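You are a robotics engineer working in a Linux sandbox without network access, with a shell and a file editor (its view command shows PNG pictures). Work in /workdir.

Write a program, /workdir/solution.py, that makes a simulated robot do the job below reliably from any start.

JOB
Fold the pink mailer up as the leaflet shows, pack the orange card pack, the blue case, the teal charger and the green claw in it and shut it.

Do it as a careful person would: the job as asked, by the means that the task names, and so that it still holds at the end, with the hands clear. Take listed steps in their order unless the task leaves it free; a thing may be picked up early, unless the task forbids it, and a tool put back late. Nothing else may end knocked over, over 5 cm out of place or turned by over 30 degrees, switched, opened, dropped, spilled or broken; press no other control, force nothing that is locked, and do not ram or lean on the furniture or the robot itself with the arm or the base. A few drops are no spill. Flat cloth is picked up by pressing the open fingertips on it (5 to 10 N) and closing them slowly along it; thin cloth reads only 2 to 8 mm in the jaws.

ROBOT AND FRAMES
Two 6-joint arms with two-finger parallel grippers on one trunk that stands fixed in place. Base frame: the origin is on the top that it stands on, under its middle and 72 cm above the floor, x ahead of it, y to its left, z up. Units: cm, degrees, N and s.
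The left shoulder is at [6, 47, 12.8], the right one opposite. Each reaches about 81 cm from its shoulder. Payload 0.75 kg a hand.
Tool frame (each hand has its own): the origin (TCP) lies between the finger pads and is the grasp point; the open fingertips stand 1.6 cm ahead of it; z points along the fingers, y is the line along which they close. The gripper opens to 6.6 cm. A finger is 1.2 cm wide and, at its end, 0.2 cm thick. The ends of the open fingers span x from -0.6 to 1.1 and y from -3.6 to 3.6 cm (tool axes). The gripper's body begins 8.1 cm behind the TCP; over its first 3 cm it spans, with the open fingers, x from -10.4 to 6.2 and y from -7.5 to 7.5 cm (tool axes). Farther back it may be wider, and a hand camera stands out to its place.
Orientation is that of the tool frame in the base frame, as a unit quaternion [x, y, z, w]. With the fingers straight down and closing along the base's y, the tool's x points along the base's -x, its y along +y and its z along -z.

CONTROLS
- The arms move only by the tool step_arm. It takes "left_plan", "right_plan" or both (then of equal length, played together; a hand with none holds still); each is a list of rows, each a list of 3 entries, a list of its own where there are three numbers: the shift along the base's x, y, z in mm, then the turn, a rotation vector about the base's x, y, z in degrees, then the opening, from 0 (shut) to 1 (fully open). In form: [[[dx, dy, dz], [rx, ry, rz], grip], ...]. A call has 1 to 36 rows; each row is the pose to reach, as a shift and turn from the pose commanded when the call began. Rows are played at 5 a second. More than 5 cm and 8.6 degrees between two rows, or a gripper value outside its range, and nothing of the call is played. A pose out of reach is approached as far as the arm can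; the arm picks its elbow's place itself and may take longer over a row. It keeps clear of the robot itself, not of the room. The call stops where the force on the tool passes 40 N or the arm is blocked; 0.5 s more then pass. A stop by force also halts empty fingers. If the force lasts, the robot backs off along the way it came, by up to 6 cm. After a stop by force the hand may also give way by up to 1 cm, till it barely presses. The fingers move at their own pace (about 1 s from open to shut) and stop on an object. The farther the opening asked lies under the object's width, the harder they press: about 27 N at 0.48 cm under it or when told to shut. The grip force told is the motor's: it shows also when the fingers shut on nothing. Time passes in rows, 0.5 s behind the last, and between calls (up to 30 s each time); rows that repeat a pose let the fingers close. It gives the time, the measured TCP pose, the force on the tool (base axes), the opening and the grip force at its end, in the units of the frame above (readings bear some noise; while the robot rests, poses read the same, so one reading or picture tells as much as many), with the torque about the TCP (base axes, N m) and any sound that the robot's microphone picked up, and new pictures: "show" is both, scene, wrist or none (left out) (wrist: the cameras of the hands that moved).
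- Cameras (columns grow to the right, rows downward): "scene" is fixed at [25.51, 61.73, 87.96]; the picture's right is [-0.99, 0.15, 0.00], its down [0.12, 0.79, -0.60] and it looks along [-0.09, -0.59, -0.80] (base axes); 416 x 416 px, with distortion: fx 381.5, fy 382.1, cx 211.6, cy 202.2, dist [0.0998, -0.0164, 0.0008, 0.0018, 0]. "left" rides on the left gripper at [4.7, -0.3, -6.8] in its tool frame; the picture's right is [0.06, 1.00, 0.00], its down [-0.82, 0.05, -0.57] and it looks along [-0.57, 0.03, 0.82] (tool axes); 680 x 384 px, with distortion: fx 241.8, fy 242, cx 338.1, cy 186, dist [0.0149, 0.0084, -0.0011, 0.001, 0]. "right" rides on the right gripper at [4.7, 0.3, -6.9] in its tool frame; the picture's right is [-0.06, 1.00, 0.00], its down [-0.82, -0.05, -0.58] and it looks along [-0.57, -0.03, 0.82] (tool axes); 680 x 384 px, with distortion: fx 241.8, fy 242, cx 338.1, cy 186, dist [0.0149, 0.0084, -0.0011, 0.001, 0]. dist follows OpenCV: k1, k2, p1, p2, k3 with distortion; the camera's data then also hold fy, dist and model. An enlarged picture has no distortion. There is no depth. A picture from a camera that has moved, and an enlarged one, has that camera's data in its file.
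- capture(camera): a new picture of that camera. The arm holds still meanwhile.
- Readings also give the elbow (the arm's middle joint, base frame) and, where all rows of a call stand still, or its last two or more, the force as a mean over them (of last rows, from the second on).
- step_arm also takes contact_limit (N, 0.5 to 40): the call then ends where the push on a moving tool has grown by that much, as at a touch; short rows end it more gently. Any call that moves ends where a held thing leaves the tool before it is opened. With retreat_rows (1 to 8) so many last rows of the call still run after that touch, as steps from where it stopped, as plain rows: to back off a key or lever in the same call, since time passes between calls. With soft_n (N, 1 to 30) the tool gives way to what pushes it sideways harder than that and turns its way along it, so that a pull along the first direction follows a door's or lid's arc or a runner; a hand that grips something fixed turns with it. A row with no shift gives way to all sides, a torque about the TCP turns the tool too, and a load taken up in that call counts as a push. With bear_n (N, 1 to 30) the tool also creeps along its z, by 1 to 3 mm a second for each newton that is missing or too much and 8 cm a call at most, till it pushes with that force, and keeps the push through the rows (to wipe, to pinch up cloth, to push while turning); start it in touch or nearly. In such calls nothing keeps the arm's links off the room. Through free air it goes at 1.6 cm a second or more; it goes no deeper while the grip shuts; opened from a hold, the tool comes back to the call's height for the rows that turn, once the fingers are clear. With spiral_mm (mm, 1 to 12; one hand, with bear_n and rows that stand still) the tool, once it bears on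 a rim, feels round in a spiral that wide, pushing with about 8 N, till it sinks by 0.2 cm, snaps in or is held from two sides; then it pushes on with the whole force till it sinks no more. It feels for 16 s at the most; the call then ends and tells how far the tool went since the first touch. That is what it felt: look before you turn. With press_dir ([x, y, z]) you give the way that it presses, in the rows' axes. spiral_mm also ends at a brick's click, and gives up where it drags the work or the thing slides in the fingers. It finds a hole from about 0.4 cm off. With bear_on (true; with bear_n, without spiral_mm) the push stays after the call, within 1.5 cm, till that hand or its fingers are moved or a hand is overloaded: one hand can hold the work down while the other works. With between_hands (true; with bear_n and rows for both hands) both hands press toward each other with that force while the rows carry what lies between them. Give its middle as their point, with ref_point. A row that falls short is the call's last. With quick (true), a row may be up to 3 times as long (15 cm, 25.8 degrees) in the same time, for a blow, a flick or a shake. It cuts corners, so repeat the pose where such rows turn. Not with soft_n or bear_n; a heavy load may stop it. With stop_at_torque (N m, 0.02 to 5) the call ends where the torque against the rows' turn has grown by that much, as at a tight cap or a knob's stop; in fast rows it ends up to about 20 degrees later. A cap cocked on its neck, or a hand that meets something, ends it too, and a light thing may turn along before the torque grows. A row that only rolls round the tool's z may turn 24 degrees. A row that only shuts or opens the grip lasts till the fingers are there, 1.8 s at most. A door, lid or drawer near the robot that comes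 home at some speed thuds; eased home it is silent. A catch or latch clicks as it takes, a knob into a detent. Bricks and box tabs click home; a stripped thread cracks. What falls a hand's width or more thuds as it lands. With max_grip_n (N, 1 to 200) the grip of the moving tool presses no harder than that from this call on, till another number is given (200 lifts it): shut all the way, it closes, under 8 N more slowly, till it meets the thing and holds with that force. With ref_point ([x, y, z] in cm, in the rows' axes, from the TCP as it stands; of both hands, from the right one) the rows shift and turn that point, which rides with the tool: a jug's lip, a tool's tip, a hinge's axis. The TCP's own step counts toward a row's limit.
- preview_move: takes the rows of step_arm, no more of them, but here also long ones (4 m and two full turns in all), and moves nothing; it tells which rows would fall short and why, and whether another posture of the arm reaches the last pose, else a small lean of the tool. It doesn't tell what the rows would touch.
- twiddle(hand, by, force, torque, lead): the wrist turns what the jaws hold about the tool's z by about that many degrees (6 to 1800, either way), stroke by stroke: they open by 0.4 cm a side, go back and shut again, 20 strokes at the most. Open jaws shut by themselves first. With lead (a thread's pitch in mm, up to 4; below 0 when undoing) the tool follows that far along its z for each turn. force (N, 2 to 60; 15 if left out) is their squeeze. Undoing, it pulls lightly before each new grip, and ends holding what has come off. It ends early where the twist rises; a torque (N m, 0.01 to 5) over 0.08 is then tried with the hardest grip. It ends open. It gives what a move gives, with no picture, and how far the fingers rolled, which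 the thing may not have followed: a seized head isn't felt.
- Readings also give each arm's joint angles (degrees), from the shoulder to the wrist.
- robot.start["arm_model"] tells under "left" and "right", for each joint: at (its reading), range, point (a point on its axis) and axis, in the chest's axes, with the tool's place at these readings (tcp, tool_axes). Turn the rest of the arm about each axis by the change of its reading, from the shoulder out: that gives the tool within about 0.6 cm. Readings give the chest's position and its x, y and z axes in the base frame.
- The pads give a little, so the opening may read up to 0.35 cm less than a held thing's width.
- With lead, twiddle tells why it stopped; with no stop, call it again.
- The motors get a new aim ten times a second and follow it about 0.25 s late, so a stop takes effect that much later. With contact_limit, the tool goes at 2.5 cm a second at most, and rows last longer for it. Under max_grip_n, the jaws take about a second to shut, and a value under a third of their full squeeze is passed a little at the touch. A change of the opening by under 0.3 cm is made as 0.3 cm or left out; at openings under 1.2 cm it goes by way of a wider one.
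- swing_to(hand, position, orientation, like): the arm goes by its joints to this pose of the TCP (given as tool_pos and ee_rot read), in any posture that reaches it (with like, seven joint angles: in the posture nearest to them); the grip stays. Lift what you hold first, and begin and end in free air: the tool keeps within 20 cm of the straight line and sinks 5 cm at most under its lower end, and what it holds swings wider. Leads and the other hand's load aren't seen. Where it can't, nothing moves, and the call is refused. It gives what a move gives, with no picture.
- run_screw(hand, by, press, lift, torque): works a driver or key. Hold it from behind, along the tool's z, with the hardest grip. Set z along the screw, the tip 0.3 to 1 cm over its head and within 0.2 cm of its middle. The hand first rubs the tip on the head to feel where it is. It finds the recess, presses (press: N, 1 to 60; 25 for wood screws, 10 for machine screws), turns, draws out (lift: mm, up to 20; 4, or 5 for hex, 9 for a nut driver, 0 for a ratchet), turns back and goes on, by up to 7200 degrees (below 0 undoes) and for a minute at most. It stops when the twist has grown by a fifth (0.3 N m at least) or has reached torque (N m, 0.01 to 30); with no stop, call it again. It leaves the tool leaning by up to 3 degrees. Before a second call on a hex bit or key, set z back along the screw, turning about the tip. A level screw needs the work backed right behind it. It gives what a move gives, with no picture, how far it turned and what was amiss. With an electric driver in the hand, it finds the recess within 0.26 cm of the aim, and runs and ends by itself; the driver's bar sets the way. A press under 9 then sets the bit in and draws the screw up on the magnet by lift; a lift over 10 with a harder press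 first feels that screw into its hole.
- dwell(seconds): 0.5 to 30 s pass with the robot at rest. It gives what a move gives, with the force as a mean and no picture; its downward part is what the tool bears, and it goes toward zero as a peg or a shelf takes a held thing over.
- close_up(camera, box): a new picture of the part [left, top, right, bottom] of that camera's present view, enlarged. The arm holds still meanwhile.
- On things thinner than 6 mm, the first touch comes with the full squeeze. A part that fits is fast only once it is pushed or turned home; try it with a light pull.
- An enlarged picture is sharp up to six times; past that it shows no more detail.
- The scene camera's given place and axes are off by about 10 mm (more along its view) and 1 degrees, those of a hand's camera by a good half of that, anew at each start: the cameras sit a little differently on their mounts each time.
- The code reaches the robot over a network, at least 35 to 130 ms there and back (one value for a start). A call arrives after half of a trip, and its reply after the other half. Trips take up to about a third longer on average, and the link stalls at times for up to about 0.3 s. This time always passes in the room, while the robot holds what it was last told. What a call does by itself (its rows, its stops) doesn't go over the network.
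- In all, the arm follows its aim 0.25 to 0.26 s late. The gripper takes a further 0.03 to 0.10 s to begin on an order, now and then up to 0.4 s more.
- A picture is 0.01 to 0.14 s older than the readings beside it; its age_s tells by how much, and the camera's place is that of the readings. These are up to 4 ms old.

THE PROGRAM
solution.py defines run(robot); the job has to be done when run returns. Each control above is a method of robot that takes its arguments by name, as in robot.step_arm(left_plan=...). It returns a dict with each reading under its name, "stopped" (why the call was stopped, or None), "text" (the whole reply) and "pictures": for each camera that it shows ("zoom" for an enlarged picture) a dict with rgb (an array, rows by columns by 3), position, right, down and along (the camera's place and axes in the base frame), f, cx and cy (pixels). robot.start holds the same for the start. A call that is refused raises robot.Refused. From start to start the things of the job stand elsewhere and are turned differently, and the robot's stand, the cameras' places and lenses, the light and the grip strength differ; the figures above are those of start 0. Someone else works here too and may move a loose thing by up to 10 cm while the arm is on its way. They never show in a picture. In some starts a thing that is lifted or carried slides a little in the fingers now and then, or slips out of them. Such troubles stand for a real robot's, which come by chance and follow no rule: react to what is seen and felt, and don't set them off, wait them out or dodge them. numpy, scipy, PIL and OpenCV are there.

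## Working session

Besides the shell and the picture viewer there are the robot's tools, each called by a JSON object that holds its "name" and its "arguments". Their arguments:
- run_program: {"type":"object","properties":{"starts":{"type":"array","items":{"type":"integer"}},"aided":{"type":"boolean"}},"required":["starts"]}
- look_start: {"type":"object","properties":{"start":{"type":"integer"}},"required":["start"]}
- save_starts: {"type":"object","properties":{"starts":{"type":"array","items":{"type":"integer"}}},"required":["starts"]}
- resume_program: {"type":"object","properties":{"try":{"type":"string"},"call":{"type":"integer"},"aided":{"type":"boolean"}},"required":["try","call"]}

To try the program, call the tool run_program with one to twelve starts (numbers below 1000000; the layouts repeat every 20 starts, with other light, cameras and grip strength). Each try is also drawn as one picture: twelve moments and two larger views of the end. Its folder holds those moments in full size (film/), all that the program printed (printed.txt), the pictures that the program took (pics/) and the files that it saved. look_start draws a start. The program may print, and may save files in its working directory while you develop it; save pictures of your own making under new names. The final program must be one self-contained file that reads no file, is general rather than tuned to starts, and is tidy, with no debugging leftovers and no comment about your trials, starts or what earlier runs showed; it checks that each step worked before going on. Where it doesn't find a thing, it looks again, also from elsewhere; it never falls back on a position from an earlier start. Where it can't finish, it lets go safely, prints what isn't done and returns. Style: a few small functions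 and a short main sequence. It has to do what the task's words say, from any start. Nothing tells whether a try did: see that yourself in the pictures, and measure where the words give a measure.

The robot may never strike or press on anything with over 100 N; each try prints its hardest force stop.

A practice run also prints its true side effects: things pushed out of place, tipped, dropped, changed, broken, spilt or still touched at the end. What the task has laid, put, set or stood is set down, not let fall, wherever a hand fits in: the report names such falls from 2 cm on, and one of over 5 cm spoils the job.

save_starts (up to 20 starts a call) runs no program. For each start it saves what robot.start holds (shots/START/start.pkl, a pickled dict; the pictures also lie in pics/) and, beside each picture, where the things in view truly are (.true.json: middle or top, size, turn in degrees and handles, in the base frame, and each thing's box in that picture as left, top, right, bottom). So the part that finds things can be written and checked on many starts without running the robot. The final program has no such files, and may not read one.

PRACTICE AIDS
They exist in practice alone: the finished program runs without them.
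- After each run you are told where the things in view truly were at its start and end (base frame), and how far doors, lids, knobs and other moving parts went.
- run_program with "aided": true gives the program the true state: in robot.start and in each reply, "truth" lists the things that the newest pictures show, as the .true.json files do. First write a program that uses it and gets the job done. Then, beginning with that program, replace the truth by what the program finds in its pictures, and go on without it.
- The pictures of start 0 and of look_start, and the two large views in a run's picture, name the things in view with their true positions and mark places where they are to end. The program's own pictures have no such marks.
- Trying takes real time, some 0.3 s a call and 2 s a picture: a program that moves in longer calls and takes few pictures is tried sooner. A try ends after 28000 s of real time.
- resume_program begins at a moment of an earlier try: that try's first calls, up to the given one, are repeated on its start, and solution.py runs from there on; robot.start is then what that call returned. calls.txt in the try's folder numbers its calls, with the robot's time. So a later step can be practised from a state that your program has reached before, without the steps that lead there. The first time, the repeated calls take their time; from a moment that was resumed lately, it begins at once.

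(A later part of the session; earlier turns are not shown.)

```bash
cd /workdir; cat src/e_plan.py src/f_fold.py
```

```text
# ---------------------------------------------------------------- one hand holds, the other works

# In the mailer's frame: the paths that would do a work, the holds that would do for it (short paths
# as well), and the creases' angles that it goes through.
Work = namedtuple('Work', 'paths holds stages')
Plan = namedtuple('Plan', 'place worker path hold')
Drag = namedtuple('Drag', 'count strain hold balls')

PLACES = np.array([(x, y, yaw) for x in range(8, 41, 2) for y in range(-34, 35, 2) for yaw in range(-180, 180, 10)], float)
HOLD_FORCE, DRAG_FORCE = 12, 5


def place_of(box):
    return np.array([box['x'], box['y'], box['yaw']])


def at_place(place, pose):
    """A pose of the mailer's frame in the base frame, for one place of the mailer or many."""
    R = turn(place[..., 2:] * Z)
    return pose._replace(tip=R @ pose.tip + place * [1, 1, 0], R=R @ pose.R, force=R @ pose.force)


def on_box(cell, path):
    return [at_place(place_of(cell.box), pose) for pose in path]


def shaped(box, changes=()):
    """The mailer in its own frame, with some creases at other angles."""
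    return {**box, 'x': 0, 'y': 0, 'yaw': 0, **dict(changes)}


def raised(*shapes):
    """Balls for the card that is off the table."""
    card = np.unique(np.vstack([box_balls(shape) for shape in shapes]).round(1), axis=0)
    return np.vstack([card[card[:, 2] > .6], [0, 0, -9, 0]])


def presses(*spots):
    """Holds with the shut fingers on card that lies on the table."""
    holds = []
    for (x, y), tilt, bearing, roll in product(spots, (10, 28, 44), range(0, 360, 30), (0, 90, -90)):
        tip, R = np.array([x, y, CARD + (.2 if roll else .6) * sin(tilt)]), pointing(bearing, tilt, roll)
        holds.append([Pose(tip + 3 * Z, R, 0), Pose(tip + .6 * Z, R, 0), Pose(tip, R, 0, step=SLOW), Pose(tip, R, 0, -HOLD_FORCE * Z)])
    return holds


def pinch(shape, name, spot, slant, flip):
    """A hold on a panel at a spot of the blank. At slant 0 the hand comes over the edge that faces the crease."""
    R, shift = frame_of(shape, name)
    y, z = flip * Z, -turn(slant * Z) @ PANELS[name].outward
    tip, R = R @ [*spot, CARD / 2] + shift, R @ np.transpose([np.cross(y, z), y, z])
    return [Pose(tip - 5 * R[:, 2], R, 4), Pose(tip, R, 4), Pose(tip, R, 0), Pose(tip, R, 0), Pose(tip, R, 0)]


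def clear_places(cell, places, shapes):
    """How much room the mailer has at each place, from the things around it and from falling off the table."""
    def at_places(points):
        return (points * [1, 1, 0]) @ turn(places[:, 2:] * Z).swapaxes(1, 2) + places[:, None] * [1, 1, 0]

    def room(points, things):
        grid = table_grid((-40, -80), (80, 80), 1.)
        chart = distance(as_balls(grid.reshape(-1, 3), 0), things * [1, 1, 0, 1]).reshape(grid.shape[:2])
        points = np.unique(np.vstack([np.round(points * [.7, .7, 0]) / .7, 0 * Z]), axis=0)
        return sample(chart, (at_places(points) - grid[0, 0])[..., :2]).min(1)

    outline = np.vstack([placed(frames(shape), EDGE, EDGE_PANEL)[::5] for shape in shapes])
    card, stands, others = raised(*shapes)[:, :3], np.vstack([POLE, *BASES.values()]), cell.furniture[len(POLE):]
    return np.min([room(outline, others[others[:, 2] < 4]) + .5,
                   room(card[card[:, 2] < 10], stands[stands[:, 2] < 4]) + 1,       # flat card passes under the robot's feet
                   room(card, stands[stands[:, 2] > 9]),
                   cell.inland(at_places(np.c_[PANELS['floor'].outline, np.zeros(4)])).min(1) + 4], 0)


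def awkwardness(q):
    return np.maximum(0, 1 - leeway(q) / 25) ** 2 + np.maximum(0, abs(q[..., 3]) - 1.4) ** 2 + 2 * np.maximum(0, abs(q[..., 2] - 1.7) - .6)


def strain(cell, hand, poses, places):
    """For each place of the mailer, how awkward the poses are for this arm; infinite where it cannot take them."""
    cost, left, before = np.zeros(len(places)), np.arange(len(places)), None
    for pose in poses:
        there = at_place(places[left], pose)
        q = joints_for(hand, there.tip, there.R)
        fine = (leeway(q) > 2) & ((pose.force[2] > -1.9 or pose.tip[2] > 3) | (cell.inland(there.tip) > 3.5))
        if before is not None:
            fine &= abs(q - before).max(1) < 2
        cost[left] = np.where(fine, np.maximum(cost[left], awkwardness(q)), np.inf)
        left, before = left[fine], q[fine]
    return cost


def ends(path):
    return [path[0], path[-1]]


def swept(path):
    return np.array([hand_balls(*pose[:3]) for pose in path])


def arms_fit(cell, plan, card):
    """Whether both arms keep off the room, each other and (behind the hands) the mailer."""
    card = np.c_[card[:, :3] @ turn(plan.place[2] * Z).T + plan.place * [1, 1, 0], card[:, 3]]
    found = []
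    for hand, poses in (plan.worker, plan.path[::2] + plan.path[-1:]), (OTHER[plan.worker], ends(plan.hold)):
        poses = [at_place(plan.place, pose) for pose in poses]
        q = joints_for(hand, np.array([p.tip for p in poses]), np.array([p.R for p in poses]))
        balls = arm_balls(hand, q, max(p.gap for p in poses))
        if (distance(balls[:, 8:], np.vstack([cell.furniture, BASES[OTHER[hand]]])).min() < 1 or distance(balls[:, :8], cell.furniture).min() < .3
                or distance(balls[:, :19], BASES[hand]).min() < 1 or distance(balls[:, 19:], card).min() < 1):
            return False
        found.append(balls.reshape(-1, 4))
    return distance(*found).min() > 1


def choose(cell, work, reluctance):
    """Where the mailer should lie for this work, and which hand takes which path and hold."""
    shapes = [shaped(cell.box)] + [shaped(cell.box, stage) for stage in work.stages]
    card, still = raised(*shapes), box_balls(shapes[0])
    still = still[np.ptp([box_balls(shape) for shape in shapes], axis=0).max(1) < .01]
    holds = [hold for hold in work.holds
             if (distance(swept(hold[-1:])[:, 8:], raised(shapes[-1])) if hold[0].gap else distance(swept(hold[-1:]), card)).min() > .5]
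    now = place_of(cell.box)
    places = np.vstack([now, PLACES + [0, 0, now[2]]])
    room = clear_places(cell, places, shapes)
    room[0] += 1.2
    places, room = places[room > 2], room[room > 2]
    way = np.linalg.norm((places - now) * [1, 1, .3], axis=1)
    effort = reluctance * (way > 0) + (.3 * (places[:, 2] != now[2]) + .025 * way) * (.2 if has_handle(cell.box) else 1) + .1 * np.maximum(0, 4 - room)
    scrape = [np.maximum(0, .5 - distance(swept(path)[:, 8:], still).min()) for path in work.paths]
    apart = [distance(swept([hold[-1] for hold in holds]), np.vstack(swept(path))).min(1) for path in work.paths]
    options = []
    for worker in HANDS:
        costs = np.array([effort + strain(cell, worker, path, places) + cost for path, cost in zip(work.paths, scrape)])
        best = np.argsort(costs.min(0))[:900]
        holding = np.array([strain(cell, OTHER[worker], ends(hold), places[best]) + .04 * hold[-1].force @ (-Z - hold[-1].R[:, 2]) for hold in holds])
        for path, cost, gaps in zip(work.paths, costs[:, best], apart):
            total = cost + holding + np.where(gaps > 1, .1 * np.maximum(0, 4 - gaps), np.inf)[:, None]
            options += [(total[h, p], Plan(places[best[p]], worker, path, holds[h]))
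                        for p, h in enumerate(total.argmin(0)) if np.isfinite(total[h, p])]
    for cost, plan in sorted(options, key=lambda option: option[0])[:500]:
        if arms_fit(cell, plan, card):
            return plan
    raise Failed('no place on the table suits this step')


def has_handle(box):
    return box['front'] > 60


def slide_way(cell, start, goal):
    """Places of the mailer that lead from start to goal without bumping into anything."""
    random, ways = np.random.default_rng(0), []
    for spread in np.linspace(0, 1, 60):
        between = (start + goal) / 2 + spread * random.normal(0, [8, 8, 20 * (start[2] != goal[2])])
        share = np.linspace(0, 1, 13)[:, None]
        ways.append((1 - share) ** 2 * start + 2 * share * (1 - share) * between + share ** 2 * goal)
    room = clear_places(cell, np.vstack(ways), [shaped(cell.box)]).reshape(len(ways), -1)
    return ways[(np.minimum(room.min(1), 1.5) - np.linspace(0, .5, len(ways))).argmax()]


def drag(cell, hand, holds, way):
    """The hold with which this hand takes the mailer through most places of the way."""
    R = turn(way[:, 2:] * Z)
    tips = np.array([R @ hold[-1].tip for hold in holds]) + way * [1, 1, 0]
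    q = joints_for(hand, tips, np.array([R @ hold[-1].R for hold in holds]))
    balls = arm_balls(hand, q, 0)
    local = np.concatenate([(balls[..., :3] - way[:, None] * [1, 1, 0]) @ R, balls[..., 3:]], -1)[:, :, 8:]
    fine = ((leeway(q) > 8) & (abs(np.diff(q, axis=1, prepend=q[:, :1])).max(-1) < 1) & (cell.inland(tips) + tips[..., 2] > 4)
            & (distance(balls, cell.furniture).min(-1) > 1.5) & (distance(local, raised(shaped(cell.box))).min(-1) > .7))
    counts = fine.cumprod(1).sum(1)
    strains = (awkwardness(q) * fine.cumprod(1)).max(1) + [1 + hold[-1].R[2, 2] for hold in holds]
    best = (counts - strains).argmax()
    return Drag(counts[best], strains[best], holds[best], balls[best])


def best_drag(cell, goal):
    """The way and the holds for the next slide. Until the front wall gives a handle, it takes both hands to turn the blank."""
    now = place_of(cell.box)
    way, options = slide_way(cell, now, goal), []
    if has_handle(cell.box):
        groups = [[bearing_down(hold, 5) for hold in holding_front(cell.box, (-3, 3), cell.box['front'] + 3)]]
    else:
        groups = [presses(spot) for spot in [(x, 0) for x in range(-21, 22, 7)] + [(-5, 20), (5, 20)]]
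        for left, right in product(*([drag(cell, hand, holds, way) for holds in groups] for hand in HANDS)):
            apart = [distance(a, b).min() > 2 for a, b in zip(left.balls, right.balls)]
            count, span = min(left.count, right.count, np.cumprod(apart).sum()), np.linalg.norm(left.hold[0].tip - right.hold[0].tip)
            if count > 2 and span > 13 and abs(goal[2] - now[2]) > 3:
                options.append((count - left.strain - right.strain - 30 / span, way[:count], {LEFT: left.hold, RIGHT: right.hold}))
        way = slide_way(cell, now, np.r_[goal[:2], now[2]])
    options = options or [(one.count - one.strain - np.linalg.norm(one.hold[-1].tip) / 8, way[:one.count], {hand: one.hold})
                          for hand, holds in product(HANDS, groups) if (one := drag(cell, hand, holds, way)).count > 2]
    if not options:
        raise Failed('neither hand can slide the mailer')
    return max(options, key=lambda option: option[0])[1:]


def take_hold(cell, hand, hold):
    path = on_box(cell, hold)
    cell.travel(hand, path[0])
    cell.arms.follow(hand, path[1:])


def letting_go(hold):
    first, last = ends(hold)
    away = -6 * last.R[:, 2] if first.gap else first.tip - last.tip
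    return [Pose(last.tip, last.R, last.gap), Pose(last.tip, last.R, first.gap), Pose(last.tip + away, last.R, first.gap)]


def slide(cell, goal):
    """Slide the mailer toward a place, as far as one hold allows."""
    way, holds = best_drag(cell, goal)
    cell.park(*HANDS)
    paths = {}
    for hand, hold in holds.items():
        take_hold(cell, hand, hold)
        poses = [at_place(place, hold[-1]) for place in way]
        paths[hand] = [b._replace(force=b.force + (not hold[0].gap) * DRAG_FORCE * unit(b.tip - a.tip)) for a, b in zip(poses, poses[1:])]
    cell.arms.move(paths)
    cell.box.update(zip(('x', 'y', 'yaw'), way[-1]))
    cell.arms.move({hand: on_box(cell, letting_go(hold)) for hand, hold in holds.items()})
    look(cell)


def perform(cell, work):
    """Bring the mailer to a place that suits the work, hold it there and do the work."""
    for reluctance in .4, .8, 1.2, 2, 3, 5, 9, 9:
        plan = choose(cell, work, reluctance)
        if (plan.place == place_of(cell.box)).all():
            break
        slide(cell, plan.place)
    else:
        raise Failed('the mailer does not slide to where it is needed')
    holder = OTHER[plan.worker]
    release = on_box(cell, letting_go(plan.hold))
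    cell.park(plan.worker)
    take_hold(cell, holder, plan.hold)
    path = on_box(cell, plan.path)
    cell.travel(plan.worker, path[0])
    stroke(cell, plan.worker, path[1:])
    cell.arms.follow(holder, release)
    look(cell)


def stroke(cell, hand, path):
    cell.arms.follow(hand, path)


# ---------------------------------------------------------------- the folds

END = {name: float((panel.outline @ panel.outward[:2]).max()) for name, panel in PANELS.items()}
SETTING_TIME = 9        # seconds for which a crease is held; it then springs back to about 0.6 of that angle
CREASE_TORQUE = .9      # N cm for each cm of crease
SWINGS, ROLLS = (0, -20, 20), (0, -90, 90)


class Crease:
    """Polar coordinates round a panel's crease, at an offset along it. Angle 0 is the panel unfolded."""

    def __init__(self, shape, name, offset=0):
        panel = PANELS[name]
        R, shift = frame_of(shape, panel.parent)
        axis = abs(np.cross(panel.outward, Z))
        self.out, self.up = R @ panel.outward, R @ Z
        self.point = R @ (panel.crease + offset * axis) + shift
        self.length = END[name] - panel.crease @ panel.outward
        self.torque = CREASE_TORQUE * np.ptp(panel.outline @ axis[:2])
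        self.edge = self.at(self.length, shape[name])

    def way(self, angle):
        return cos(angle) * self.out + sin(angle) * self.up

    def at(self, radius, angle):
        """A point on the outside of the panel."""
        return self.point + radius * self.way(angle) + CARD / 2 * self.way(angle - 90)

    def polar(self, point):
        out, up = (point - self.point) @ self.out, (point - self.point) @ self.up
        return np.hypot(out, up), np.degrees(np.arctan2(up, out))

    def resistance(self, radius, angle):
        return self.torque / radius * self.way(angle + 90)

    def tool(self, angle, flip, swing=0):
        """Axes of a hand that comes from this angle; the finger `flip` is ahead of the other as the panel folds."""
        y, z = flip * self.way(angle + 90), -self.way(angle)
        return turn(swing * self.up) @ np.transpose([np.cross(y, z), y, z])


def finger(which, point, R, gap=OPEN, **how):
    """The pose that puts the end of one finger (1 or -1 along the tool's y) at the point."""
    return Pose(point - which * R[:, 1] * gap / 2, R, gap, **how)


def arc(*corners):
    """Small steps from one (radius, angle) to the next."""
    return [point for a, b in zip(corners, corners[1:]) for point in np.linspace(a, b, 2 + int(abs(a[1] - b[1]) / 14))[1:]]


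def lift_edge(box, flap, root, offset, spots, push=11):
    """The lower finger butts the flat flap and lifts it by friction. It stays ajar, so the second time the finger goes under."""
    flat, paths = flat_box(0, 0, 0), []
    near, far = Crease(flat, flap, offset), Crease(flat, root, offset)
    out, radius = near.out, far.polar(near.edge)[0]
    for flip, steep in product(FLIPS, (50, 60)):
        R = near.tool(steep, flip)
        corner = .18 * cos(steep) * Z

        def butt(depth, force):
            return ([finger(-flip, near.edge + 1.6 * out + 3 * Z, R), finger(-flip, near.edge + .7 * out + .7 * Z, R)]
                    + [finger(-flip, near.edge + corner + ahead * out, R, force=-down * Z - inward * out, step=CREEP)
                       for ahead, down, inward in ((.5, 4, 0), (0, 3, 5), (-depth, 1, force), (-depth, 1, force), (-depth, 1, force))])

        path = butt(.15, push)
        path += [finger(-flip, near.at(near.length - .15, a) + corner, R, step=.25,
                        force=near.resistance(6, a) * min(1, a / 14) - push * near.way(a)) for a in (4, 14, 28, 28, 28)]
        path += [finger(-flip, near.at(near.length + 1, 28), R)] + butt(.8, 5)
        inside = .9 * radius - .6
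        path += [finger(-flip, far.at(r, a) + corner, R, force=far.resistance(r, a))
                 for r, a in arc((radius - .8, 0), (inside, 100 / radius), (inside, 58))]
        paths.append(path + [finger(-flip, far.at(radius + 2.5, 58 - 150 / radius), R)])
    return Work(paths, presses(*spots), [{flap: 30}, {root: 30}, {root: 60}])


def entry(crease, edge, overlap, R):
    """Poses that bring the shut fingers in behind a free edge, and the radius and angle at which they end."""
    radius, angle = crease.polar(edge)
    angle = max(angle - 200 / radius, 35 / radius)
    return [Pose(crease.at(radius + beyond, angle), R, 0) for beyond in (4, -overlap)], (radius - overlap, angle)


def fold_flap(box, flap, offset, spots, overfold):
    """Push a lifted flap over from behind."""
    crease, paths = Crease(shaped(box), flap, offset), []
    for roll, swing in product(ROLLS, (0, -25, 25, -50, 50)):
        def tool(angle):
            return pointing(bearing_of(-crease.out) + swing, np.interp(angle, [100, 130], [38, 25]) + abs(swing) / 5, roll)

        path, start = entry(crease, crease.edge, crease.length - 5, tool(0))
        path += [Pose(crease.at(r, a), tool(a), 0, crease.resistance(r, a)) for r, a in arc(start, (5, 128))]
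        path += [Pose(crease.at(5, overfold), tool(overfold), 0, 6 * crease.resistance(5, overfold), CREEP, SETTING_TIME)]
        paths.append(path + [Pose(crease.at(r, a), tool(a), 0) for r, a in ((5, 120), (5.5, 85), (9, 55))])
    return Work(paths, presses(*spots), [{flap: angle} for angle in (45, 90, 120, overfold)])


def pulling_up(box, side, angle, leans, force=0):
    """Paths on which a hand takes a back ear and turns the back wall up by it, bearing down with this force."""
    paths = []
    for lean, flip in product(leans, FLIPS):
        def grip(wall):
            shape = shaped(box, {'back': wall, 'back ear' + SIDE[side]: 90})
            return pinch(shape, 'back ear' + SIDE[side], (14 * side, 9.8), side * (angle - lean), flip)

        paths.append(grip(box['back']) + [grip(wall)[-1]._replace(force=-force * Z, step=SLOW) for wall in np.linspace(box['back'], angle, 6)])
    return paths


def raise_back(box):
    paths = []
    for path in pulling_up(box, 1, 82, (25, 40, 55)) + pulling_up(box, -1, 82, (25, 40, 55)):
        half = path[-3]
        paths.append(path + [path[-1]._replace(pause=SETTING_TIME), half, half._replace(gap=4), Pose(half.tip - 6 * half.R[:, 2], half.R, 4)])
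    return Work(paths, presses((-6, -1), (6, -1)), [{'back': angle} for angle in range(10, 81, 14)])


def bearing_down(path, force=HOLD_FORCE):
    return path + [path[-1]._replace(force=-force * Z)]


def holding_back(box, side):
    return pulling_up(box, side, 92, (15, 28, 40), 10)


def lean_lid(box, side):
    """Bend the lid back, out of the way of the side walls and the hands."""
    paths = []
    for x, swing, roll in product((0, 6 * side), (0, -30, 30, -55, 55), ROLLS):
        crease, R = Crease(shaped(box, {'back': 91}), 'lid', x), pointing(90 + swing, 35 + abs(swing) / 4, roll)
        path = [Pose(crease.at(11, angle), R, 0) for angle in (25, 0, -20, -45)]
        paths.append(path + [path[-1]._replace(pause=4)] + path[-2::-1])
    return Work(paths, holding_back(box, -side), [{'back': 70}] + [{'back': 91, 'lid': angle} for angle in (0, -20, -45)])


def sweeps(crease, start, overfold, tilts):
    """Paths on which the shut fingers sweep a panel round its upright crease."""
    paths, radius = [], crease.length - 1.4
    for tilt, roll in product(tilts, ROLLS):
        def pose(r, angle, **how):
            R = pointing(bearing_of(-crease.way(np.clip(angle - 40, -25, 40))), tilt, roll)
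            return Pose(crease.at(r, angle) + .3 * crease.way(angle - 90), R, 0, **how)

        path = [pose(radius + 4.5, start - 28), pose(radius, start - 28)]
        path += [pose(r, a, force=crease.resistance(r, a)) for r, a in arc((radius, start - 28), (radius, overfold - 12))]
        path += [pose(radius, overfold, force=6 * crease.way(overfold + 90), step=SLOW, pause=SETTING_TIME)]
        paths.append(path + [pose(radius, 115), pose(radius, 80), pose(radius + 3, 45)])
    return paths


def holding_front(box, offsets, angle):
    """Holds on the front wall that bring it to this angle."""
    return [pinch(shaped(box), 'front', (x, -10.3), slant, flip) + pinch(shaped(box, {'front': angle}), 'front', (x, -10.3), slant, flip)[-1:]
            for x, slant, flip in product(offsets, (0, -20, 20, -40, 40), FLIPS)]


def fold_front_ear(box, side, overfold):
    name = 'front ear' + SIDE[side]
    crease = Crease(shaped(box, {'front': 89}), name, -9.6)
    return Work(sweeps(crease, box[name], overfold, (25, 42)), [bearing_down(hold) for hold in holding_front(box, [-5.5 * side], 90)],
                [{name: angle} for angle in (45, 90, 120, overfold)])


def roll_side(box, side):
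    """The leading finger stands the side up and rolls its inner wall over the ears while the other comes to lie
    outside the outer wall; then the two press the tabs home."""
    outer, top, inner = (name + SIDE[side] for name in ('outer', 'top', 'inner'))
    shape, paths, bend = shaped(box), [], box[top] + box[inner]
    foot, head = Crease(shape, outer, -1), Crease(shaped(box, {outer: 91}), top, -1)
    for flip, lean in product(FLIPS, (0, 12, 24)):
        def pose(angle):
            slant = np.interp(angle, [90, 140], [-38, 0])
            point = head.at(4.3, angle) + head.length * head.way(min(angle, 90))
            gap = ((point - head.point) @ head.up + CARD) / cos(slant) if angle > 85 else OPEN * (angle - bend) / max(85 - bend, 1)
            return finger(flip, point, turn(-side * lean * head.up) @ head.tool(slant, flip), min(gap, OPEN),
                          force=head.resistance(5, angle) * (angle < 150), step=SLOW)

        path, start = entry(foot, Crease(shape, inner, -1).edge, 1.7, pose(0).R)
        path += [Pose(foot.at(r, a), pose(0).R, 0) for r, a in arc(start, foot.polar(head.at(5, bend)))]
        path += [pose(angle) for angle in np.r_[np.arange(bend + 10, 175, 10), 180]]
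        last = path[-1]
        path += [last._replace(gap=.4)] * 4 + [last._replace(gap=2.5), Pose(last.tip - 8 * last.R[:, 2], last.R, 2.5)]
        paths.append(path)
    stages = [{outer: 60}, {outer: 90}, {outer: 90, top: 50}] + [{outer: 90, top: 90, inner: angle} for angle in (0, 45, 90)]
    if box['inner' + SIDE[-side]] > 80:
        return Work(paths, presses((-3 * side, 0), (-5.5 * side, 0)), stages)
    return Work(paths, holding_back(box, -side), [{**stage, 'back': 91} for stage in stages])
```

```bash
cd /workdir; cat steps.py dev.py lib.py go.sh build.py e7.py e9.py e4.py ev.sh sh.py; cat simrun.py; wc -l simlib.py; ls sim
```

```text
STEPS=[('lf',lambda b:lift_edge(b,'front','front',2.5,[(2.5,-1),(2.5,2)],12),dict(front=25)),('F',lambda b:fold_flap(b,'front',2.5,[(2.5,2),(-3,2),(7,2)],150),dict(front=88))]
for s,n in (1,'+'),(-1,'-'):
    STEPS+=[('lb'+n,lambda b,n=n,s=s:lift_edge(b,'back ear'+n,'back ear'+n,9.2,[(-3*s,9.2),(2*s,9.2)],9),{'back ear'+n:25}),
            ('be'+n,lambda b,n=n,s=s:fold_flap(b,'back ear'+n,9.2,[(-3*s,9.2),(-5*s,1),(-5*s,17)],150),{'back ear'+n:88})]
STEPS+=[('B',raise_back,dict(back=37))]
for s,n in (1,'+'),(-1,'-'): STEPS+=[('fe'+n,lambda b,s=s:fold_front_ear(b,s,147),{'front ear'+n:88})]
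STEPS+=[('lean',lambda b:lean_lid(b,1),dict(back=50,lid=-20))]
for s,n in (1,'+'),(-1,'-'):
    STEPS+=[('l'+n,lambda b,n=n,s=s:lift_edge(b,'inner'+n,'outer'+n,0,[(0,0),(-4*s,0)]),{'outer'+n:22,'top'+n:17}),('R'+n,lambda b,s=s:roll_side(b,s),{'outer'+n:90,'top'+n:90,'inner'+n:90,'back':86})]


# ======== development harness (not in the final program)
import pickle, base64, sys, time, traceback
np.set_printoptions(precision=2, suppress=True, linewidth=200)
class Spy:
    def __init__(s, robot, n=0):
        s.r=robot; s.start=robot.start; s.Refused=robot.Refused; s.log=[]; s.n=n; s.tag=''; s.cell=None; s.marks={}
        s.truth={t['name']:t for t in robot.start.get('truth',[])}
        s.log.append(s.strip('start',robot.start))
    def strip(s,name,r):
        e={k:v for k,v in r.items() if k!='pictures'}
        e.update(call=name,n=s.n,tag=s.tag,pictures={c:{k:v for k,v in p.items() if k!='rgb'} for c,p in (r.get('pictures') or {}).items()})
        if s.cell:
            e['aim']={h:tuple(s.cell.arms.aim[h]) for h in HANDS}; e['offset']=dict(s.cell.arms.offset); e['box']=dict(s.cell.box or {}); e['mounts']=dict(s.cell.mounts)
        return e
    def __getattr__(s,name):
        def call(**kw):
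            r=getattr(s.r,name)(**kw); s.n+=1
            for t in r.get('truth',[]): s.truth[t['name']]=t
            s.log.append(s.strip(name,r)); return r
        return call
TRUE={'front':'front wall','back':'back wall','lid':'lid','tuck':'tuck flap'}
for _n,_s in(('+','right'),('-','left')):
    TRUE.update({'outer'+_n:_s+' outer wall','top'+_n:_s+' wall top','inner'+_n:_s+' inner wall','front ear'+_n:_s+' front ear','back ear'+_n:_s+' back ear','wing'+_n:_s+' lid wing'})
def true_box(truth,box=None):
    m=truth['pink mailer']; b=dict(box or flat_box(0,0,0),x=m['centre'][0],y=m['centre'][1],yaw=m['yaw'])
    if box: b['yaw']+=180*round((box['yaw']-b['yaw'])/180)
    b.update({k:truth['pink mailer '+v]['now'] for k,v in TRUE.items() if 'pink mailer '+v in truth}); return b
def tag(cell,t): cell.robot.tag=t
def mark(cell,name):
    a={k:v for k,v in vars(cell.arms).items() if k not in('robot','reading')}; a['aim']={h:tuple(v) for h,v in a['aim'].items()}
    a['reading']={k:v for k,v in cell.arms.reading.items() if k not in('pictures','truth','text')}
    c={k:v for k,v in vars(cell).items() if k not in('robot','arms','scene')}
    cell.robot.marks[name]=pickle.dumps(dict(n=cell.robot.n,arms=a,cell=c,scene=cell.robot.scene_meta,truth=cell.robot.truth))
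def run(robot):
    st=pickle.loads(base64.b64decode(STATE)) if STATE else None
    spy=Spy(robot,st['n'] if st else 0)
    try:
        if st:
            cell=Cell.__new__(Cell); cell.arms=Arms.__new__(Arms); vars(cell).update(st['cell']); vars(cell.arms).update(st['arms'])
            cell.arms.aim={h:Posture(*v) for h,v in cell.arms.aim.items()}; cell.robot=cell.arms.robot=spy; spy.scene_meta=st['scene']
            cell.scene=View(dict(st['scene'],rgb=np.zeros((416,416,3))),'scene',cell.arms); spy.truth={**st['truth'],**spy.truth}
        else:
            spy.scene_meta=spy.log[0]['pictures']['scene']; cell=Cell(spy)
        spy.cell=cell
        main(cell)
    except Exception as e:
        print(' < '.join(f'{f.name}:{f.lineno}' for f in traceback.extract_tb(e.__traceback__)[::-1][:5]),repr(e)[:300])
    finally:
        pickle.dump(spy.log,open('log.pkl','wb')); pickle.dump(spy.marks,open('marks.pkl','wb'))
def true_board(truth):
    b=truth['small work board'];d=np.array(truth['teal charger']['centre'])-truth['orange card pack']['centre'];yaw=b['yaw']-90
    return b['centre'][0],b['centre'][1],yaw+(180 if d@turn(yaw*Z)[:,0]<0 else 0)
def aided_look(cell,*a,**k):
    def update():
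        t=true_box(cell.robot.truth,cell.box)
        if not globals().get('SIM'): t['x']+=cell.gauge[1][0];t['y']+=cell.gauge[1][1]
        cell.box=t
    update()
    if not globals().get('SIM'): cell.close_up(box_balls(cell.box)[:,:3]);update()
    for h in sorted(HANDS,key=lambda h:cell.arms.aimed(h).tip[2]): watch(cell,h,place_of(cell.box)*[1,1,0]+3*Z)
    if not globals().get('SIM'):
        for h in HANDS: cell.picture(h)
    update()
def set_gauge(cell):
    t=true_box(cell.robot.truth,cell.box);cell.gauge=0,np.array([cell.box['x']-t['x'],cell.box['y']-t['y'],0])
def fine_stroke(every):
    def stroke(cell,hand,path):
        t=cell.robot.tag;tag(cell,cell.robot.op+' '+hand[0])
        for i in range(0,len(path),every): cell.arms.follow(hand,path[i:i+every])
        tag(cell,t)
    return stroke
def angles(cell):
    b=true_box(cell.robot.truth,cell.box)
    return ' '.join(f"{k}:{v:.0f}" for k,v in b.items() if abs(v)>1.5)
def do(cell,name,f,*a):
    cell.robot.op=name;perform(cell,f(cell.box,*a));mark(cell,name);print(cell.robot.n,name,'>',angles(cell))
_choose=choose
def choose(cell,work,r):
    t=time.time();p=_choose(cell,work,r)
    if globals().get('SIM'): print('   plan',p.place,p.worker,[i for i,q in enumerate(work.paths) if q is p.path],'hold',p.hold[-1].tip[:2],p.hold[-1].R[:,2],'%.1fs'%(time.time()-t))
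    return p
def peek(cell,*names):
    if globals().get('SIM'): return
    i=[list(PANELS).index(n) for n in names];k=np.isin(FACE_PANEL,i)
    return cell.close_up(placed(frames(cell.box),FACE[k],FACE_PANEL[k]))
def begin(cell):
    if globals().get('SIM'):
        cell.box=true_box(cell.robot.truth);cell.set_board(*true_board(cell.robot.truth));cell.park(RIGHT,LEFT)
    elif not hasattr(cell,'gauge'):
        set_gauge(cell);cell.set_board(*true_board(cell.robot.truth))
"""offline access to the program's functions and to runs"""
import build,glob,json
_src=build.src+open('/workdir/dev.py').read();open('/tmp/_lib_src.py','w').write(_src)
exec(compile(_src,'/tmp/_lib_src.py','exec'))
from build import rundir
def loadlog(a): return pickle.load(open(rundir(a)+'/log.pkl','rb'))
def loadviews(a,only=None):
    d=rundir(a);arms=Arms.__new__(Arms);out=[]
    L=loadlog(a);files=sorted(f for f in glob.glob(d+'/pics/*.png') if '/000_' not in f);k=0;truth={}
    for e in L:
        if 'left_tool_pos' in e: arms.reading=e
        for t in e.get('truth',[]): truth[t['name']]=t
        if e['call']=='start': continue
        for c,p in e['pictures'].items():
            f=files[k];k+=1;assert f.endswith(c+'.png'),(f,c)
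            if only is not None and e['n'] not in only: continue
            v=View(dict(p,rgb=cv2.imread(f)[...,::-1]),'scene' if c=='zoom' else c,arms);v.e=e;v.file=f;v.truth=dict(truth);v.reading=arms.reading
            v.place=v.true_place(e['mounts'][v.camera],e['offset'].get(v.camera));out.append(v)
    return out
def overlay(v,box,scale=1,gain=1):
    im=np.clip(v.rgb[...,::-1]*gain,0,255).astype('u1');im=cv2.resize(im,None,fx=scale,fy=scale,interpolation=cv2.INTER_AREA if scale<1 else cv2.INTER_CUBIC)
    if box:
        for p in edges_in(v,frames(box),v.place)[2]: im[int((p[1]+.5)*scale),int((p[0]+.5)*scale)]=(0,255,0)
    return im
def tile(ims,cols,out='/workdir/v/a.png'):
    h=max(i.shape[0] for i in ims);rows=[np.hstack([np.pad(i,((0,h-i.shape[0]),(0,2),(0,0))) for i in ims[k:k+cols]]) for k in range(0,len(ims),cols)]
    w=max(r.shape[1] for r in rows);cv2.imwrite(out,np.vstack([np.pad(r,((0,2),(0,w-r.shape[1]),(0,0))) for r in rows]))
#!/bin/bash
# go.sh FROM TO [run.start mark] ; env EVERY
(echo "FROM,TO,EVERY='$1','$2',${EVERY:-4}"; cat /workdir/e9.py) > /workdir/e7.py; cd /workdir; python3 build.py e7.py $3 $4
"""python3 build.py [exp.py [run.start mark]]  -> solution.py (no args: final program)"""
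import sys,glob,pickle,base64
src=''.join(open(f).read() for f in sorted(glob.glob('/workdir/src/*.py')))
def rundir(a):
    if a=='-': return sorted(glob.glob('/workdir/runs/*'))[-1]
    n,*s=a.split('.');return sorted(glob.glob(f'/workdir/runs/{int(n):03d}_*'+(f'start{s[0]}' if s else '')))[0]
if __name__=='__main__':
    if len(sys.argv)>1:
        st=''
        if len(sys.argv)>2:
            d=rundir(sys.argv[2]);b=pickle.load(open(d+'/marks.pkl','rb'))[sys.argv[3]];st=base64.b64encode(b).decode();print(d,'call',pickle.loads(b)['n'])
        src+=open('dev.py').read()+open('steps.py').read()+f'\nSTATE={st!r}\n'+open(sys.argv[1]).read()
    open('solution.py','w').write(src);compile(src,'solution.py','exec')
FROM,TO,EVERY='lf','B',5
look=aided_look;stroke=fine_stroke(globals().get('EVERY',4))
def start(cell):
    if cell.box: return
    cell.set_board(*true_board(cell.robot.truth));cell.park(RIGHT,LEFT)
    cell.box=spot_blank([cell.picture('scene')]);calibrate(cell);set_gauge(cell);mark(cell,'cal')
    print(cell.robot.n,'cal',place_of(cell.box),angles(cell))
def main(cell):
    start(cell)
    n=[s[0] for s in STEPS]
    for name,f,res in STEPS[n.index(FROM):n.index(TO)+1]: do(cell,name,f)
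look=aided_look;stroke=fine_stroke(globals().get('EVERY',4))
def start(cell):
    if cell.box: return
    cell.set_board(*true_board(cell.robot.truth));cell.park(RIGHT,LEFT)
    cell.box=spot_blank([cell.picture('scene')]);calibrate(cell);set_gauge(cell);mark(cell,'cal')
    print(cell.robot.n,'cal',place_of(cell.box),angles(cell))
def main(cell):
    start(cell)
    n=[s[0] for s in STEPS]
    for name,f,res in STEPS[n.index(FROM):n.index(TO)+1]: do(cell,name,f)
look=aided_look;stroke=fine_stroke(4)
def main(cell):
    begin(cell)
    for name,f,res in STEPS[FROM:TO]: do(cell,name,f)
_n=[s[0] for s in STEPS]
FROM=_n.index(sys.argv[3]) if len(sys.argv)>3 else 0
TO=_n.index(sys.argv[4])+1 if len(sys.argv)>4 else 99
if FROM:
    BOX=flat_box(*eval(sys.argv[5])) if len(sys.argv)>5 else flat_box(24,0,90)
    for s in STEPS[:FROM]: BOX.update(s[2])
#!/bin/bash
python3 sh.py s ${3:-t}a $1 $2 | sed 's/sound//' | cut -c1-240 | awk '{k=$0; sub(/^[0-9]+ /,"",k); gsub(/:[0-9]+/,"",k); gsub(/[-0-9.]+/,"",k); if (k!=p) print; p=k}'
"""python3 sh.py run what [from [to]]: l,r hands (true tip in box frame), t truth"""
exec(open('/workdir/lib.py').read())
def f(v,n=1): return ' '.join(f'%.{n}f'%x for x in v)
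def short(n): return ''.join(w[0] for w in n.split())+(n[-1] if n[-1] in '+-' else n[1])
what=sys.argv[2];lo=int(sys.argv[3]) if len(sys.argv)>3 else 0;hi=int(sys.argv[4]) if len(sys.argv)>4 else 9999;truth={}
for e in (loadlog(sys.argv[1]) if sys.argv[1]!='s' else pickle.load(open('/workdir/sim/log.pkl','rb'))):
    now={t['name']:t for t in e.get('truth',[])};truth.update(now)
    if 'left_tool_pos' not in e or 'aim' not in e or not lo<=e['n']<=hi or (not e['tag'] and not e['stopped'] and 'a' not in what): continue
    b=true_box(truth,e['box']) if 'pink mailer' in truth and 'e' not in what else e['box'];Rb=turn(b['yaw']*Z);c=np.array([b['x'],b['y'],0]);o=''
    A=Arms.__new__(Arms);A.reading=e;A.offset=e['offset']
    for h in HANDS:
        if h[0] in what:
            p=A.pose(h);a=tip_of(h,e['aim'][h][0])[0]
            o+=f"|{h[0]} {f((p.tip-c)@Rb,2 if '2' in what else 1)} e {f((p.tip-a)@Rb,2 if '2' in what else 1)} F {f(np.array(e[h+'_wrist_force'])@Rb,0)} g{p.gap:.1f}"
    if 't' in what:
        o+=' '+' '.join(f"{short(k)}{b[k]:.0f}" for k,v in TRUE.items() if 'pink mailer '+v in now and abs(b[k])>1.5)+f" M{f([b['x'],b['y']])} {b['yaw']:.0f}"+(f" tilt{truth['pink mailer']['tilt']}" if truth['pink mailer']['tilt'] else '')
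    snd=[l for l in e.get('text','').split('\n') if 'click' in l or 'sound' in l or 'thud' in l]
    print(e['n'],e['tag'],(e['stopped'] or '')[:70],o,*snd)
"""python3 simrun.py exp.py start"""
exec(open('/workdir/lib.py').read());exec(open('/workdir/simlib.py').read())
STATE='';SIM=True;exec(open('/workdir/steps.py').read())
exec(compile(open(sys.argv[1]).read(),sys.argv[1],'exec'))
sim=Sim(int(sys.argv[2]),globals().get('BOX'));os.chdir('/workdir/sim');t=time.time();run(sim);print('sim %.0f s in %.0f s'%(sim.d.time,time.time()-t))
if sim.film: tile([sim.film[int(i)] for i in np.unique(np.linspace(0,len(sim.film)-1,globals().get('FRAMES',15)).round())],5)
111 simlib.py
log.pkl
marks.pkl
```

```bash
cd /workdir; EVERY=4 ./go.sh fe+ R- 29.10 B; cat simlib.py
```

```text
/workdir/runs/029_start10 call 243
"""my own MuJoCo model of the cell, with the robot's API (no pictures; truth in each reply)"""
import mujoco,os
def _v(a): return ' '.join('%.6g'%x for x in np.ravel(a))
CREASE={'front':21,'back':21,'lid':19.4,'tuck':18.4,'outer':13.3,'top':12.8,'inner':12.8,'front ear':5.8,'back ear':5.8,'wing':12}
SIZES={'orange card pack':(8.5,5.2,2),'blue case':(10.5,3.9,2),'green claw':(8,3.7,3.5),'teal charger':(3.4,4.2,2.2)}
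class Sim:
    class Refused(Exception): pass
    DEAD=2;TORQUE=.008;KEEP=.545;YIELD=np.radians(13);RANGE=(-100,178)
    def __init__(s,start,box=None):
        s.start=pickle.load(open(f'/workdir/shots/{start%20}/start.pkl','rb'))
        T={t['name']:t for c in('scene','left','right') for t in json.load(open(f'/workdir/shots/{start%20}/pics/000_{c}.true.json'))['things']}
        box=box or true_box(T);meshes=[]
        def mesh(name,pts,extra): meshes.append(f'<mesh name="{name}" vertex="{_v(np.array(pts)/100)}"/>');return f'<geom name="{name}" type="mesh" mesh="{name}" {extra}/>'
        def cube(name,lo,hi,extra): lo,hi=np.minimum(lo,hi),np.maximum(lo,hi);return f'<geom name="{name}" type="box" pos="{_v((lo+hi)/200)}" size="{_v((hi-lo)/200)}" {extra}/>'
        def panel(n):
            p=PANELS[n];c='class="card"';o=p.outline
            if n=='floor':
                g='<freejoint name="floor"/>'+cube(n,(-9.92,-6.66,0),(9.92,6.66,.3),c)
                for sx in(1,-1):
                    g+=cube(f'floor.e{sx}',(sx*10.37,-6.66,0),(sx*10.84,6.66,.3),c)+''.join(cube(f'floor.{sx}{a}',(sx*9.92,a,0),(sx*10.37,b,.3),c) for a,b in((-6.66,-4.87),(-2.15,2.15),(4.87,6.66)))
            else:
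                g=f'<joint name="{n}" pos="{_v(p.crease/100)}" axis="{_v(np.cross(p.outward,Z))}" range="{_v(s.RANGE)}" damping="{CREASE[n.strip("+-")]*.0002}" armature="2e-5"/>'
                if 'inner' in n:
                    sx=p.outward[0];o=o[abs(o[:,1])>5];g+=''.join(cube(f'{n}.tab{t}',(sx*23.7,t*2.5,.03),(sx*24.08,t*4.5,.27),c) for t in(1,-1))
                g+=mesh(n,[(x,y,z) for x,y in o for z in(0,.3)],c)
            pos=f'pos="{box["x"]/100} {box["y"]/100} 0" euler="0 0 {box["yaw"]}"' if n=='floor' else ''
            return f'<body name="{n}" {pos}>{g}'+''.join(panel(k) for k,q in PANELS.items() if q.parent==n)+'</body>'
        def arm(h):
            x='';pos=SHOULDER[h];c=f'class="{h}"'
            for i in range(6):
                x+=f'<body pos="{_v(pos/100)}" gravcomp="1"><inertial pos="0 0 0" mass=".3" diaginertia="1e-3 1e-3 1e-3"/><joint name="{h}{i}" axis="{_v(AXES[i])}" damping="{STIFFNESS[i]*.08}" armature="{STIFFNESS[i]*5e-4}" frictionloss="{(LAG[i]+4*LAG_PER_LOAD[i])*STIFFNESS[i]}" solreffriction=".004 1" solimpfriction=".99 .99 .001"/>'
                if i in(1,2): x+=f'<geom name="{h} arm.{i}" type="capsule" fromto="0 0 0 {_v(LINKS[i]/100)}" size=".03" {c}/>'
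                pos=LINKS[i]
            x+=f'<body pos="{_v(TIP/100)}" gravcomp="1">'+cube(h+' rail',(-2.2,-7.5,-11.5),(1.8,7.5,-9),c)+cube(h+' cam',(3.6,-1,-10.3),(5.9,1,-8),c)+cube(h+' block',(-10.7,-2.6,-15),(-2,2.6,-10.8),c)+cube(h+' motor',(-2.8,-3,-22),(2.3,3,-11),c)
            for t in(1,-1):
                pts=[(a,t*b,z) for z,xs,ys in((0,(-.6,.6),(0,.18)),(-5.6,(-2.8,2.2),(.45,2.4)),(-6.7,(-3.2,2.5),(.55,2.5)),(-8.8,(-2,1.6),(.6,2.5))) for a in xs for b in ys]
                x+=f'<body gravcomp="1"><inertial pos="0 0 0" mass=".08" diaginertia="1e-4 1e-4 1e-4"/><joint name="{h}f{t}" type="slide" axis="0 {t} 0" range="0 .033" damping="200" armature="1"/>'+mesh(f'{h} finger{"AB"[t<0]}',pts,c)+'</body>'
            return x+'</body>'*7
        things=''.join(f'<body name="{n}" pos="{_v(np.array(T[n]["centre"])/100)}" euler="0 0 {T[n]["yaw"]}"><freejoint/><geom name="{n}" type="box" size="{_v(np.array(z)/200)}" mass="{.2 if "board" in n else .04}" rgba="{c} 1"/></body>' for (n,z),c in zip({**SIZES,'small work board':(16,32,.6)}.items(),('1 .5 0','0 .3 1','0 .7 0','0 .7 .7','.3 .3 .35')))
        b=T['small work board'];Rb=turn((b['yaw']-90)*Z);cb=np.array(b['centre'])*[1,1,0]
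        body=f'<geom name="table" type="box" size=".4 .8 .01" pos="{_v((cb+Rb@[-19+19*(start%20==19),-30,-1])/100)}" euler="0 0 {b["yaw"]-90}" rgba=".8 .8 .8 1"/><geom name="pole" type="cylinder" size=".048 .04" pos="0 0 .046"/><geom name="pole.2" type="cylinder" size=".016 .3" pos="0 0 .35" group="3"/>'+panel('floor')+arm(LEFT)+arm(RIGHT)+things
        act=''.join(f'<position joint="{h}{i}" kp="{STIFFNESS[i]}"/>' for h in HANDS for i in range(6))+''.join(f'<position joint="{h}f{t}" kp="11000" forcerange="-27 27"/>' for h in HANDS for t in(1,-1))
        s.m=m=mujoco.MjModel.from_xml_string(f'''<mujoco><option timestep=".002" cone="elliptic" impratio="10" integrator="implicitfast"><flag multiccd="enable"/></option>
<default><geom friction=".4" solref=".005 1" solimp=".97 .995 .001"/><default class="card"><geom density="160" rgba=".9 .5 .6 1"/></default>
<default class="left"><geom friction="1" contype="2" conaffinity="5" rgba=".25 .25 .5 1" density="100"/></default><default class="right"><geom friction="1" contype="4" conaffinity="3" rgba=".25 .45 .25 1" density="100"/></default></default>
<asset>{"".join(meshes)}</asset><worldbody>{body}</worldbody><actuator>{act}</actuator><equality>{"".join(f'<joint joint1="{h}f1" joint2="{h}f-1" solref=".005 1"/>' for h in HANDS)}</equality></mujoco>''')
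        s.d=d=mujoco.MjData(m);s.names=list(PANELS)[1:];J=[m.joint(n) for n in s.names];s.jid=[j.id for j in J];s.adr=[j.qposadr[0] for j in J]
        s.M=np.array([CREASE[n.strip('+-')] for n in s.names])*s.TORQUE;d.qpos[s.adr]=np.radians([box[n] for n in s.names]);s.rest=d.qpos[s.adr].copy();s.top=np.where(s.rest>.02,s.rest/.62+.09,0)
        s.qa={h:[m.joint(f'{h}{i}').qposadr[0] for i in range(6)] for h in HANDS};s.cmd={};s.grip={h:1 for h in HANDS};s.latched=set();s.film=[];s.touch={};s.shoot=None
        for k,h in enumerate(HANDS):
            s.cmd[h]=np.array(s.start[h+'_tool_pos']),Rotation.from_quat(s.start[h+'_ee_rot']).as_matrix();d.qpos[s.qa[h]]=d.ctrl[6*k:6*k+6]=s.ik(h,*s.cmd[h])
            for t in(1,-1): d.joint(f'{h}f{t}').qpos=.033
        d.ctrl[12:]=.033;mujoco.mj_forward(m,d);s.start['truth']=s.truth()
    def ik(s,h,p,R):
        q=joints_for(h,p+R@TIP,R);pts,ax,_=chain(h,q);W=(8.8,pts[2],2),(5.9,pts[4],4),(8.8,(pts[4]+pts[5])/2,6)
        if leeway(q)<-4: s.touch['LIMIT '+h]=np.degrees(q).round()
        return q+SAG*sum(-w/100*np.cross(ax,at-pts)[:,2]*(np.arange(6)<j) for w,at,j in W)
    def creases(s):
        a=s.d.qpos[s.adr];s.top=np.maximum(s.top,abs(a));g=np.where(a>=s.rest,1,-1);dead=np.radians(s.DEAD);q=a*g;r=s.rest*g;D=np.radians
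        lim=lambda f:np.where(q>0,np.maximum(0,np.minimum(f*(q-D(5)),q-D(14))),q-dead)
        r=np.where(q>0,np.maximum(r,np.minimum(lim(.47),q-.53*s.top)),r);r+=np.maximum(0,lim(.62)-r)*.02/3*((q>0)|(q-r>D(12)));s.rest=r*g
        k=s.M/np.maximum(.53*s.top,s.YIELD);rest=s.rest.copy()
        for n in '+-':
            i=[s.names.index(w+n) for w in('outer','top','inner')]
            if n not in s.latched and abs(np.degrees(a[i].sum())-270)<3 and abs(np.degrees(a[i])-90).max()<12: s.latched.add(n);s.touch['click'+n]=0
            if n in s.latched: rest[i]=np.pi/2;k[i]=3
        s.m.jnt_stiffness[s.jid]=k;s.m.qpos_spring[s.adr]=rest
    def advance(s,goal,T):
        m,d=s.m,s.d;a=d.ctrl[:12].copy();n=round(T/.02);f=np.zeros(6);hard=False
        for i in range(n):
            d.ctrl[:12]=a+(goal-a)*(i+1)/n
            want=np.repeat([s.grip[h]*.033 if s.grip[h]>0 else -.0024 for h in HANDS],2);d.ctrl[12:]+=np.clip(want-d.ctrl[12:],-.0007,.0007)
            s.creases();mujoco.mj_step(m,d,10)
            if i%3==0:
                tot={}
                for j in range(d.ncon):
                    g=sorted(m.geom(int(x)).name.split('.')[0] for x in d.contact[j].geom)
                    if any(x.startswith(('left','right','pole','leaflet')) for x in g) or ('small work board' in g and any(x in PANELS for x in g)):
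                        mujoco.mj_contactForce(m,d,j,f);tot['/'.join(g)]=tot.get('/'.join(g),0)+f[0]
                for k,v in tot.items():
                    if v>.2: s.touch[k]=max(s.touch.get(k,0),round(v))
                    hard|=v>60
        if s.shoot and d.time>=s.shoot[0]: s.shoot[0]=d.time+s.shoot[1];s.film.append(s.render(*s.shoot[2:]))
        return hard
    def truth(s):
        o=[]
        for n,b in [('pink mailer','floor')]+[(n,n) for n in [*SIZES,'small work board']]:
            b=s.d.body(b);R=b.xmat.reshape(3,3);o.append(dict(name=n,centre=list(b.xpos*100),yaw=np.degrees(np.arctan2(R[1,0],R[0,0])),tilt=round(np.degrees(np.arccos(min(1,R[2,2]))))))
        return o+[dict(name='pink mailer '+TRUE[n],now=np.degrees(s.d.qpos[a])) for n,a in zip(s.names,s.adr)]
    def reply(s,stopped=None):
        r=dict(stopped=stopped,clock=s.d.time,truth=s.truth(),text='sound '+' '.join(f'{k}:{v}' for k,v in s.touch.items()).replace('left ','L').replace('right ','R').replace('finger','f') if s.touch else '');s.touch={}
        for h in HANDS:
            pts,_,R=chain(h,s.d.qpos[s.qa[h]]);r.update({h+'_tool_pos':pts[5],h+'_ee_rot':Rotation.from_matrix(R).as_quat(),h+'_finger_gap':200*s.d.joint(h+'f1').qpos[0],h+'_wrist_force':0*Z})
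        return r
    def step_arm(s,**kw):
        plans={h:kw[h+'_plan'] for h in HANDS if h+'_plan' in kw};base=dict(s.cmd);goal=s.d.ctrl[:12].copy()
        for rows in zip(*plans.values()):
            for h,(p,r,g) in zip(plans,rows):
                s.cmd[h]=base[h][0]+np.array(p)/10,turn(r)@base[h][1];k=HANDS.index(h);goal[6*k:6*k+6]=s.ik(h,*s.cmd[h]);s.grip[h]=g
            if s.advance(goal,.2): return s.reply('force')
        s.advance(goal,.4);return s.reply()
    def swing_to(s,hand,position,orientation): return s.step_arm(**{hand+'_plan':[[10*(position-s.cmd[hand][0]),[0,0,0],1]]})
    def dwell(s,seconds): s.advance(s.d.ctrl[:12].copy(),seconds);return s.reply()
    def render(s,at,az,el,size,n=260):
        """view of the point `at` of the box frame"""
        b=s.d.body('floor');Rb=turn(s.truth()[0]['yaw']*Z);c=b.xpos*[1,1,0]+Rb@at/100;w=Rb@[cos(az)*cos(el),sin(az)*cos(el),sin(el)];u=unit(np.cross(Z,w));v=np.cross(u,w)
        t=np.linspace(-.5,.5,n)*size/100;rays=unit(-w+u*t[None,:,None]+v*t[:,None,None]).reshape(-1,3);g=np.zeros(n*n,'i4');dist=np.zeros(n*n);nr=np.zeros(n*n*3)
        mujoco.mj_multiRay(s.m,s.d,c+w,rays.ravel(),np.array([1,0,0,0,0,0],'u1'),1,-1,g,dist,nr,n*n,5)
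        sh=.45+.55*abs(nr.reshape(-1,3)@unit(w+.6*Z+.5*u));im=(s.m.geom_rgba[g,2::-1]*sh[:,None]*255*(g>=0)[:,None]).reshape(n,n,3);g=s.m.geom_bodyid[g].reshape(n,n)
        im[1:,1:][(g[1:,1:]!=g[:-1,1:])|(g[1:,1:]!=g[1:,:-1])]*=.5;im=im.astype('u1');cv2.putText(im,'%.1f'%s.d.time,(2,12),0,.4,(0,255,255));return im
    def record(s,every,*view): s.shoot=[0,every,np.array(view[0],float),*view[1:]] if every else None
```

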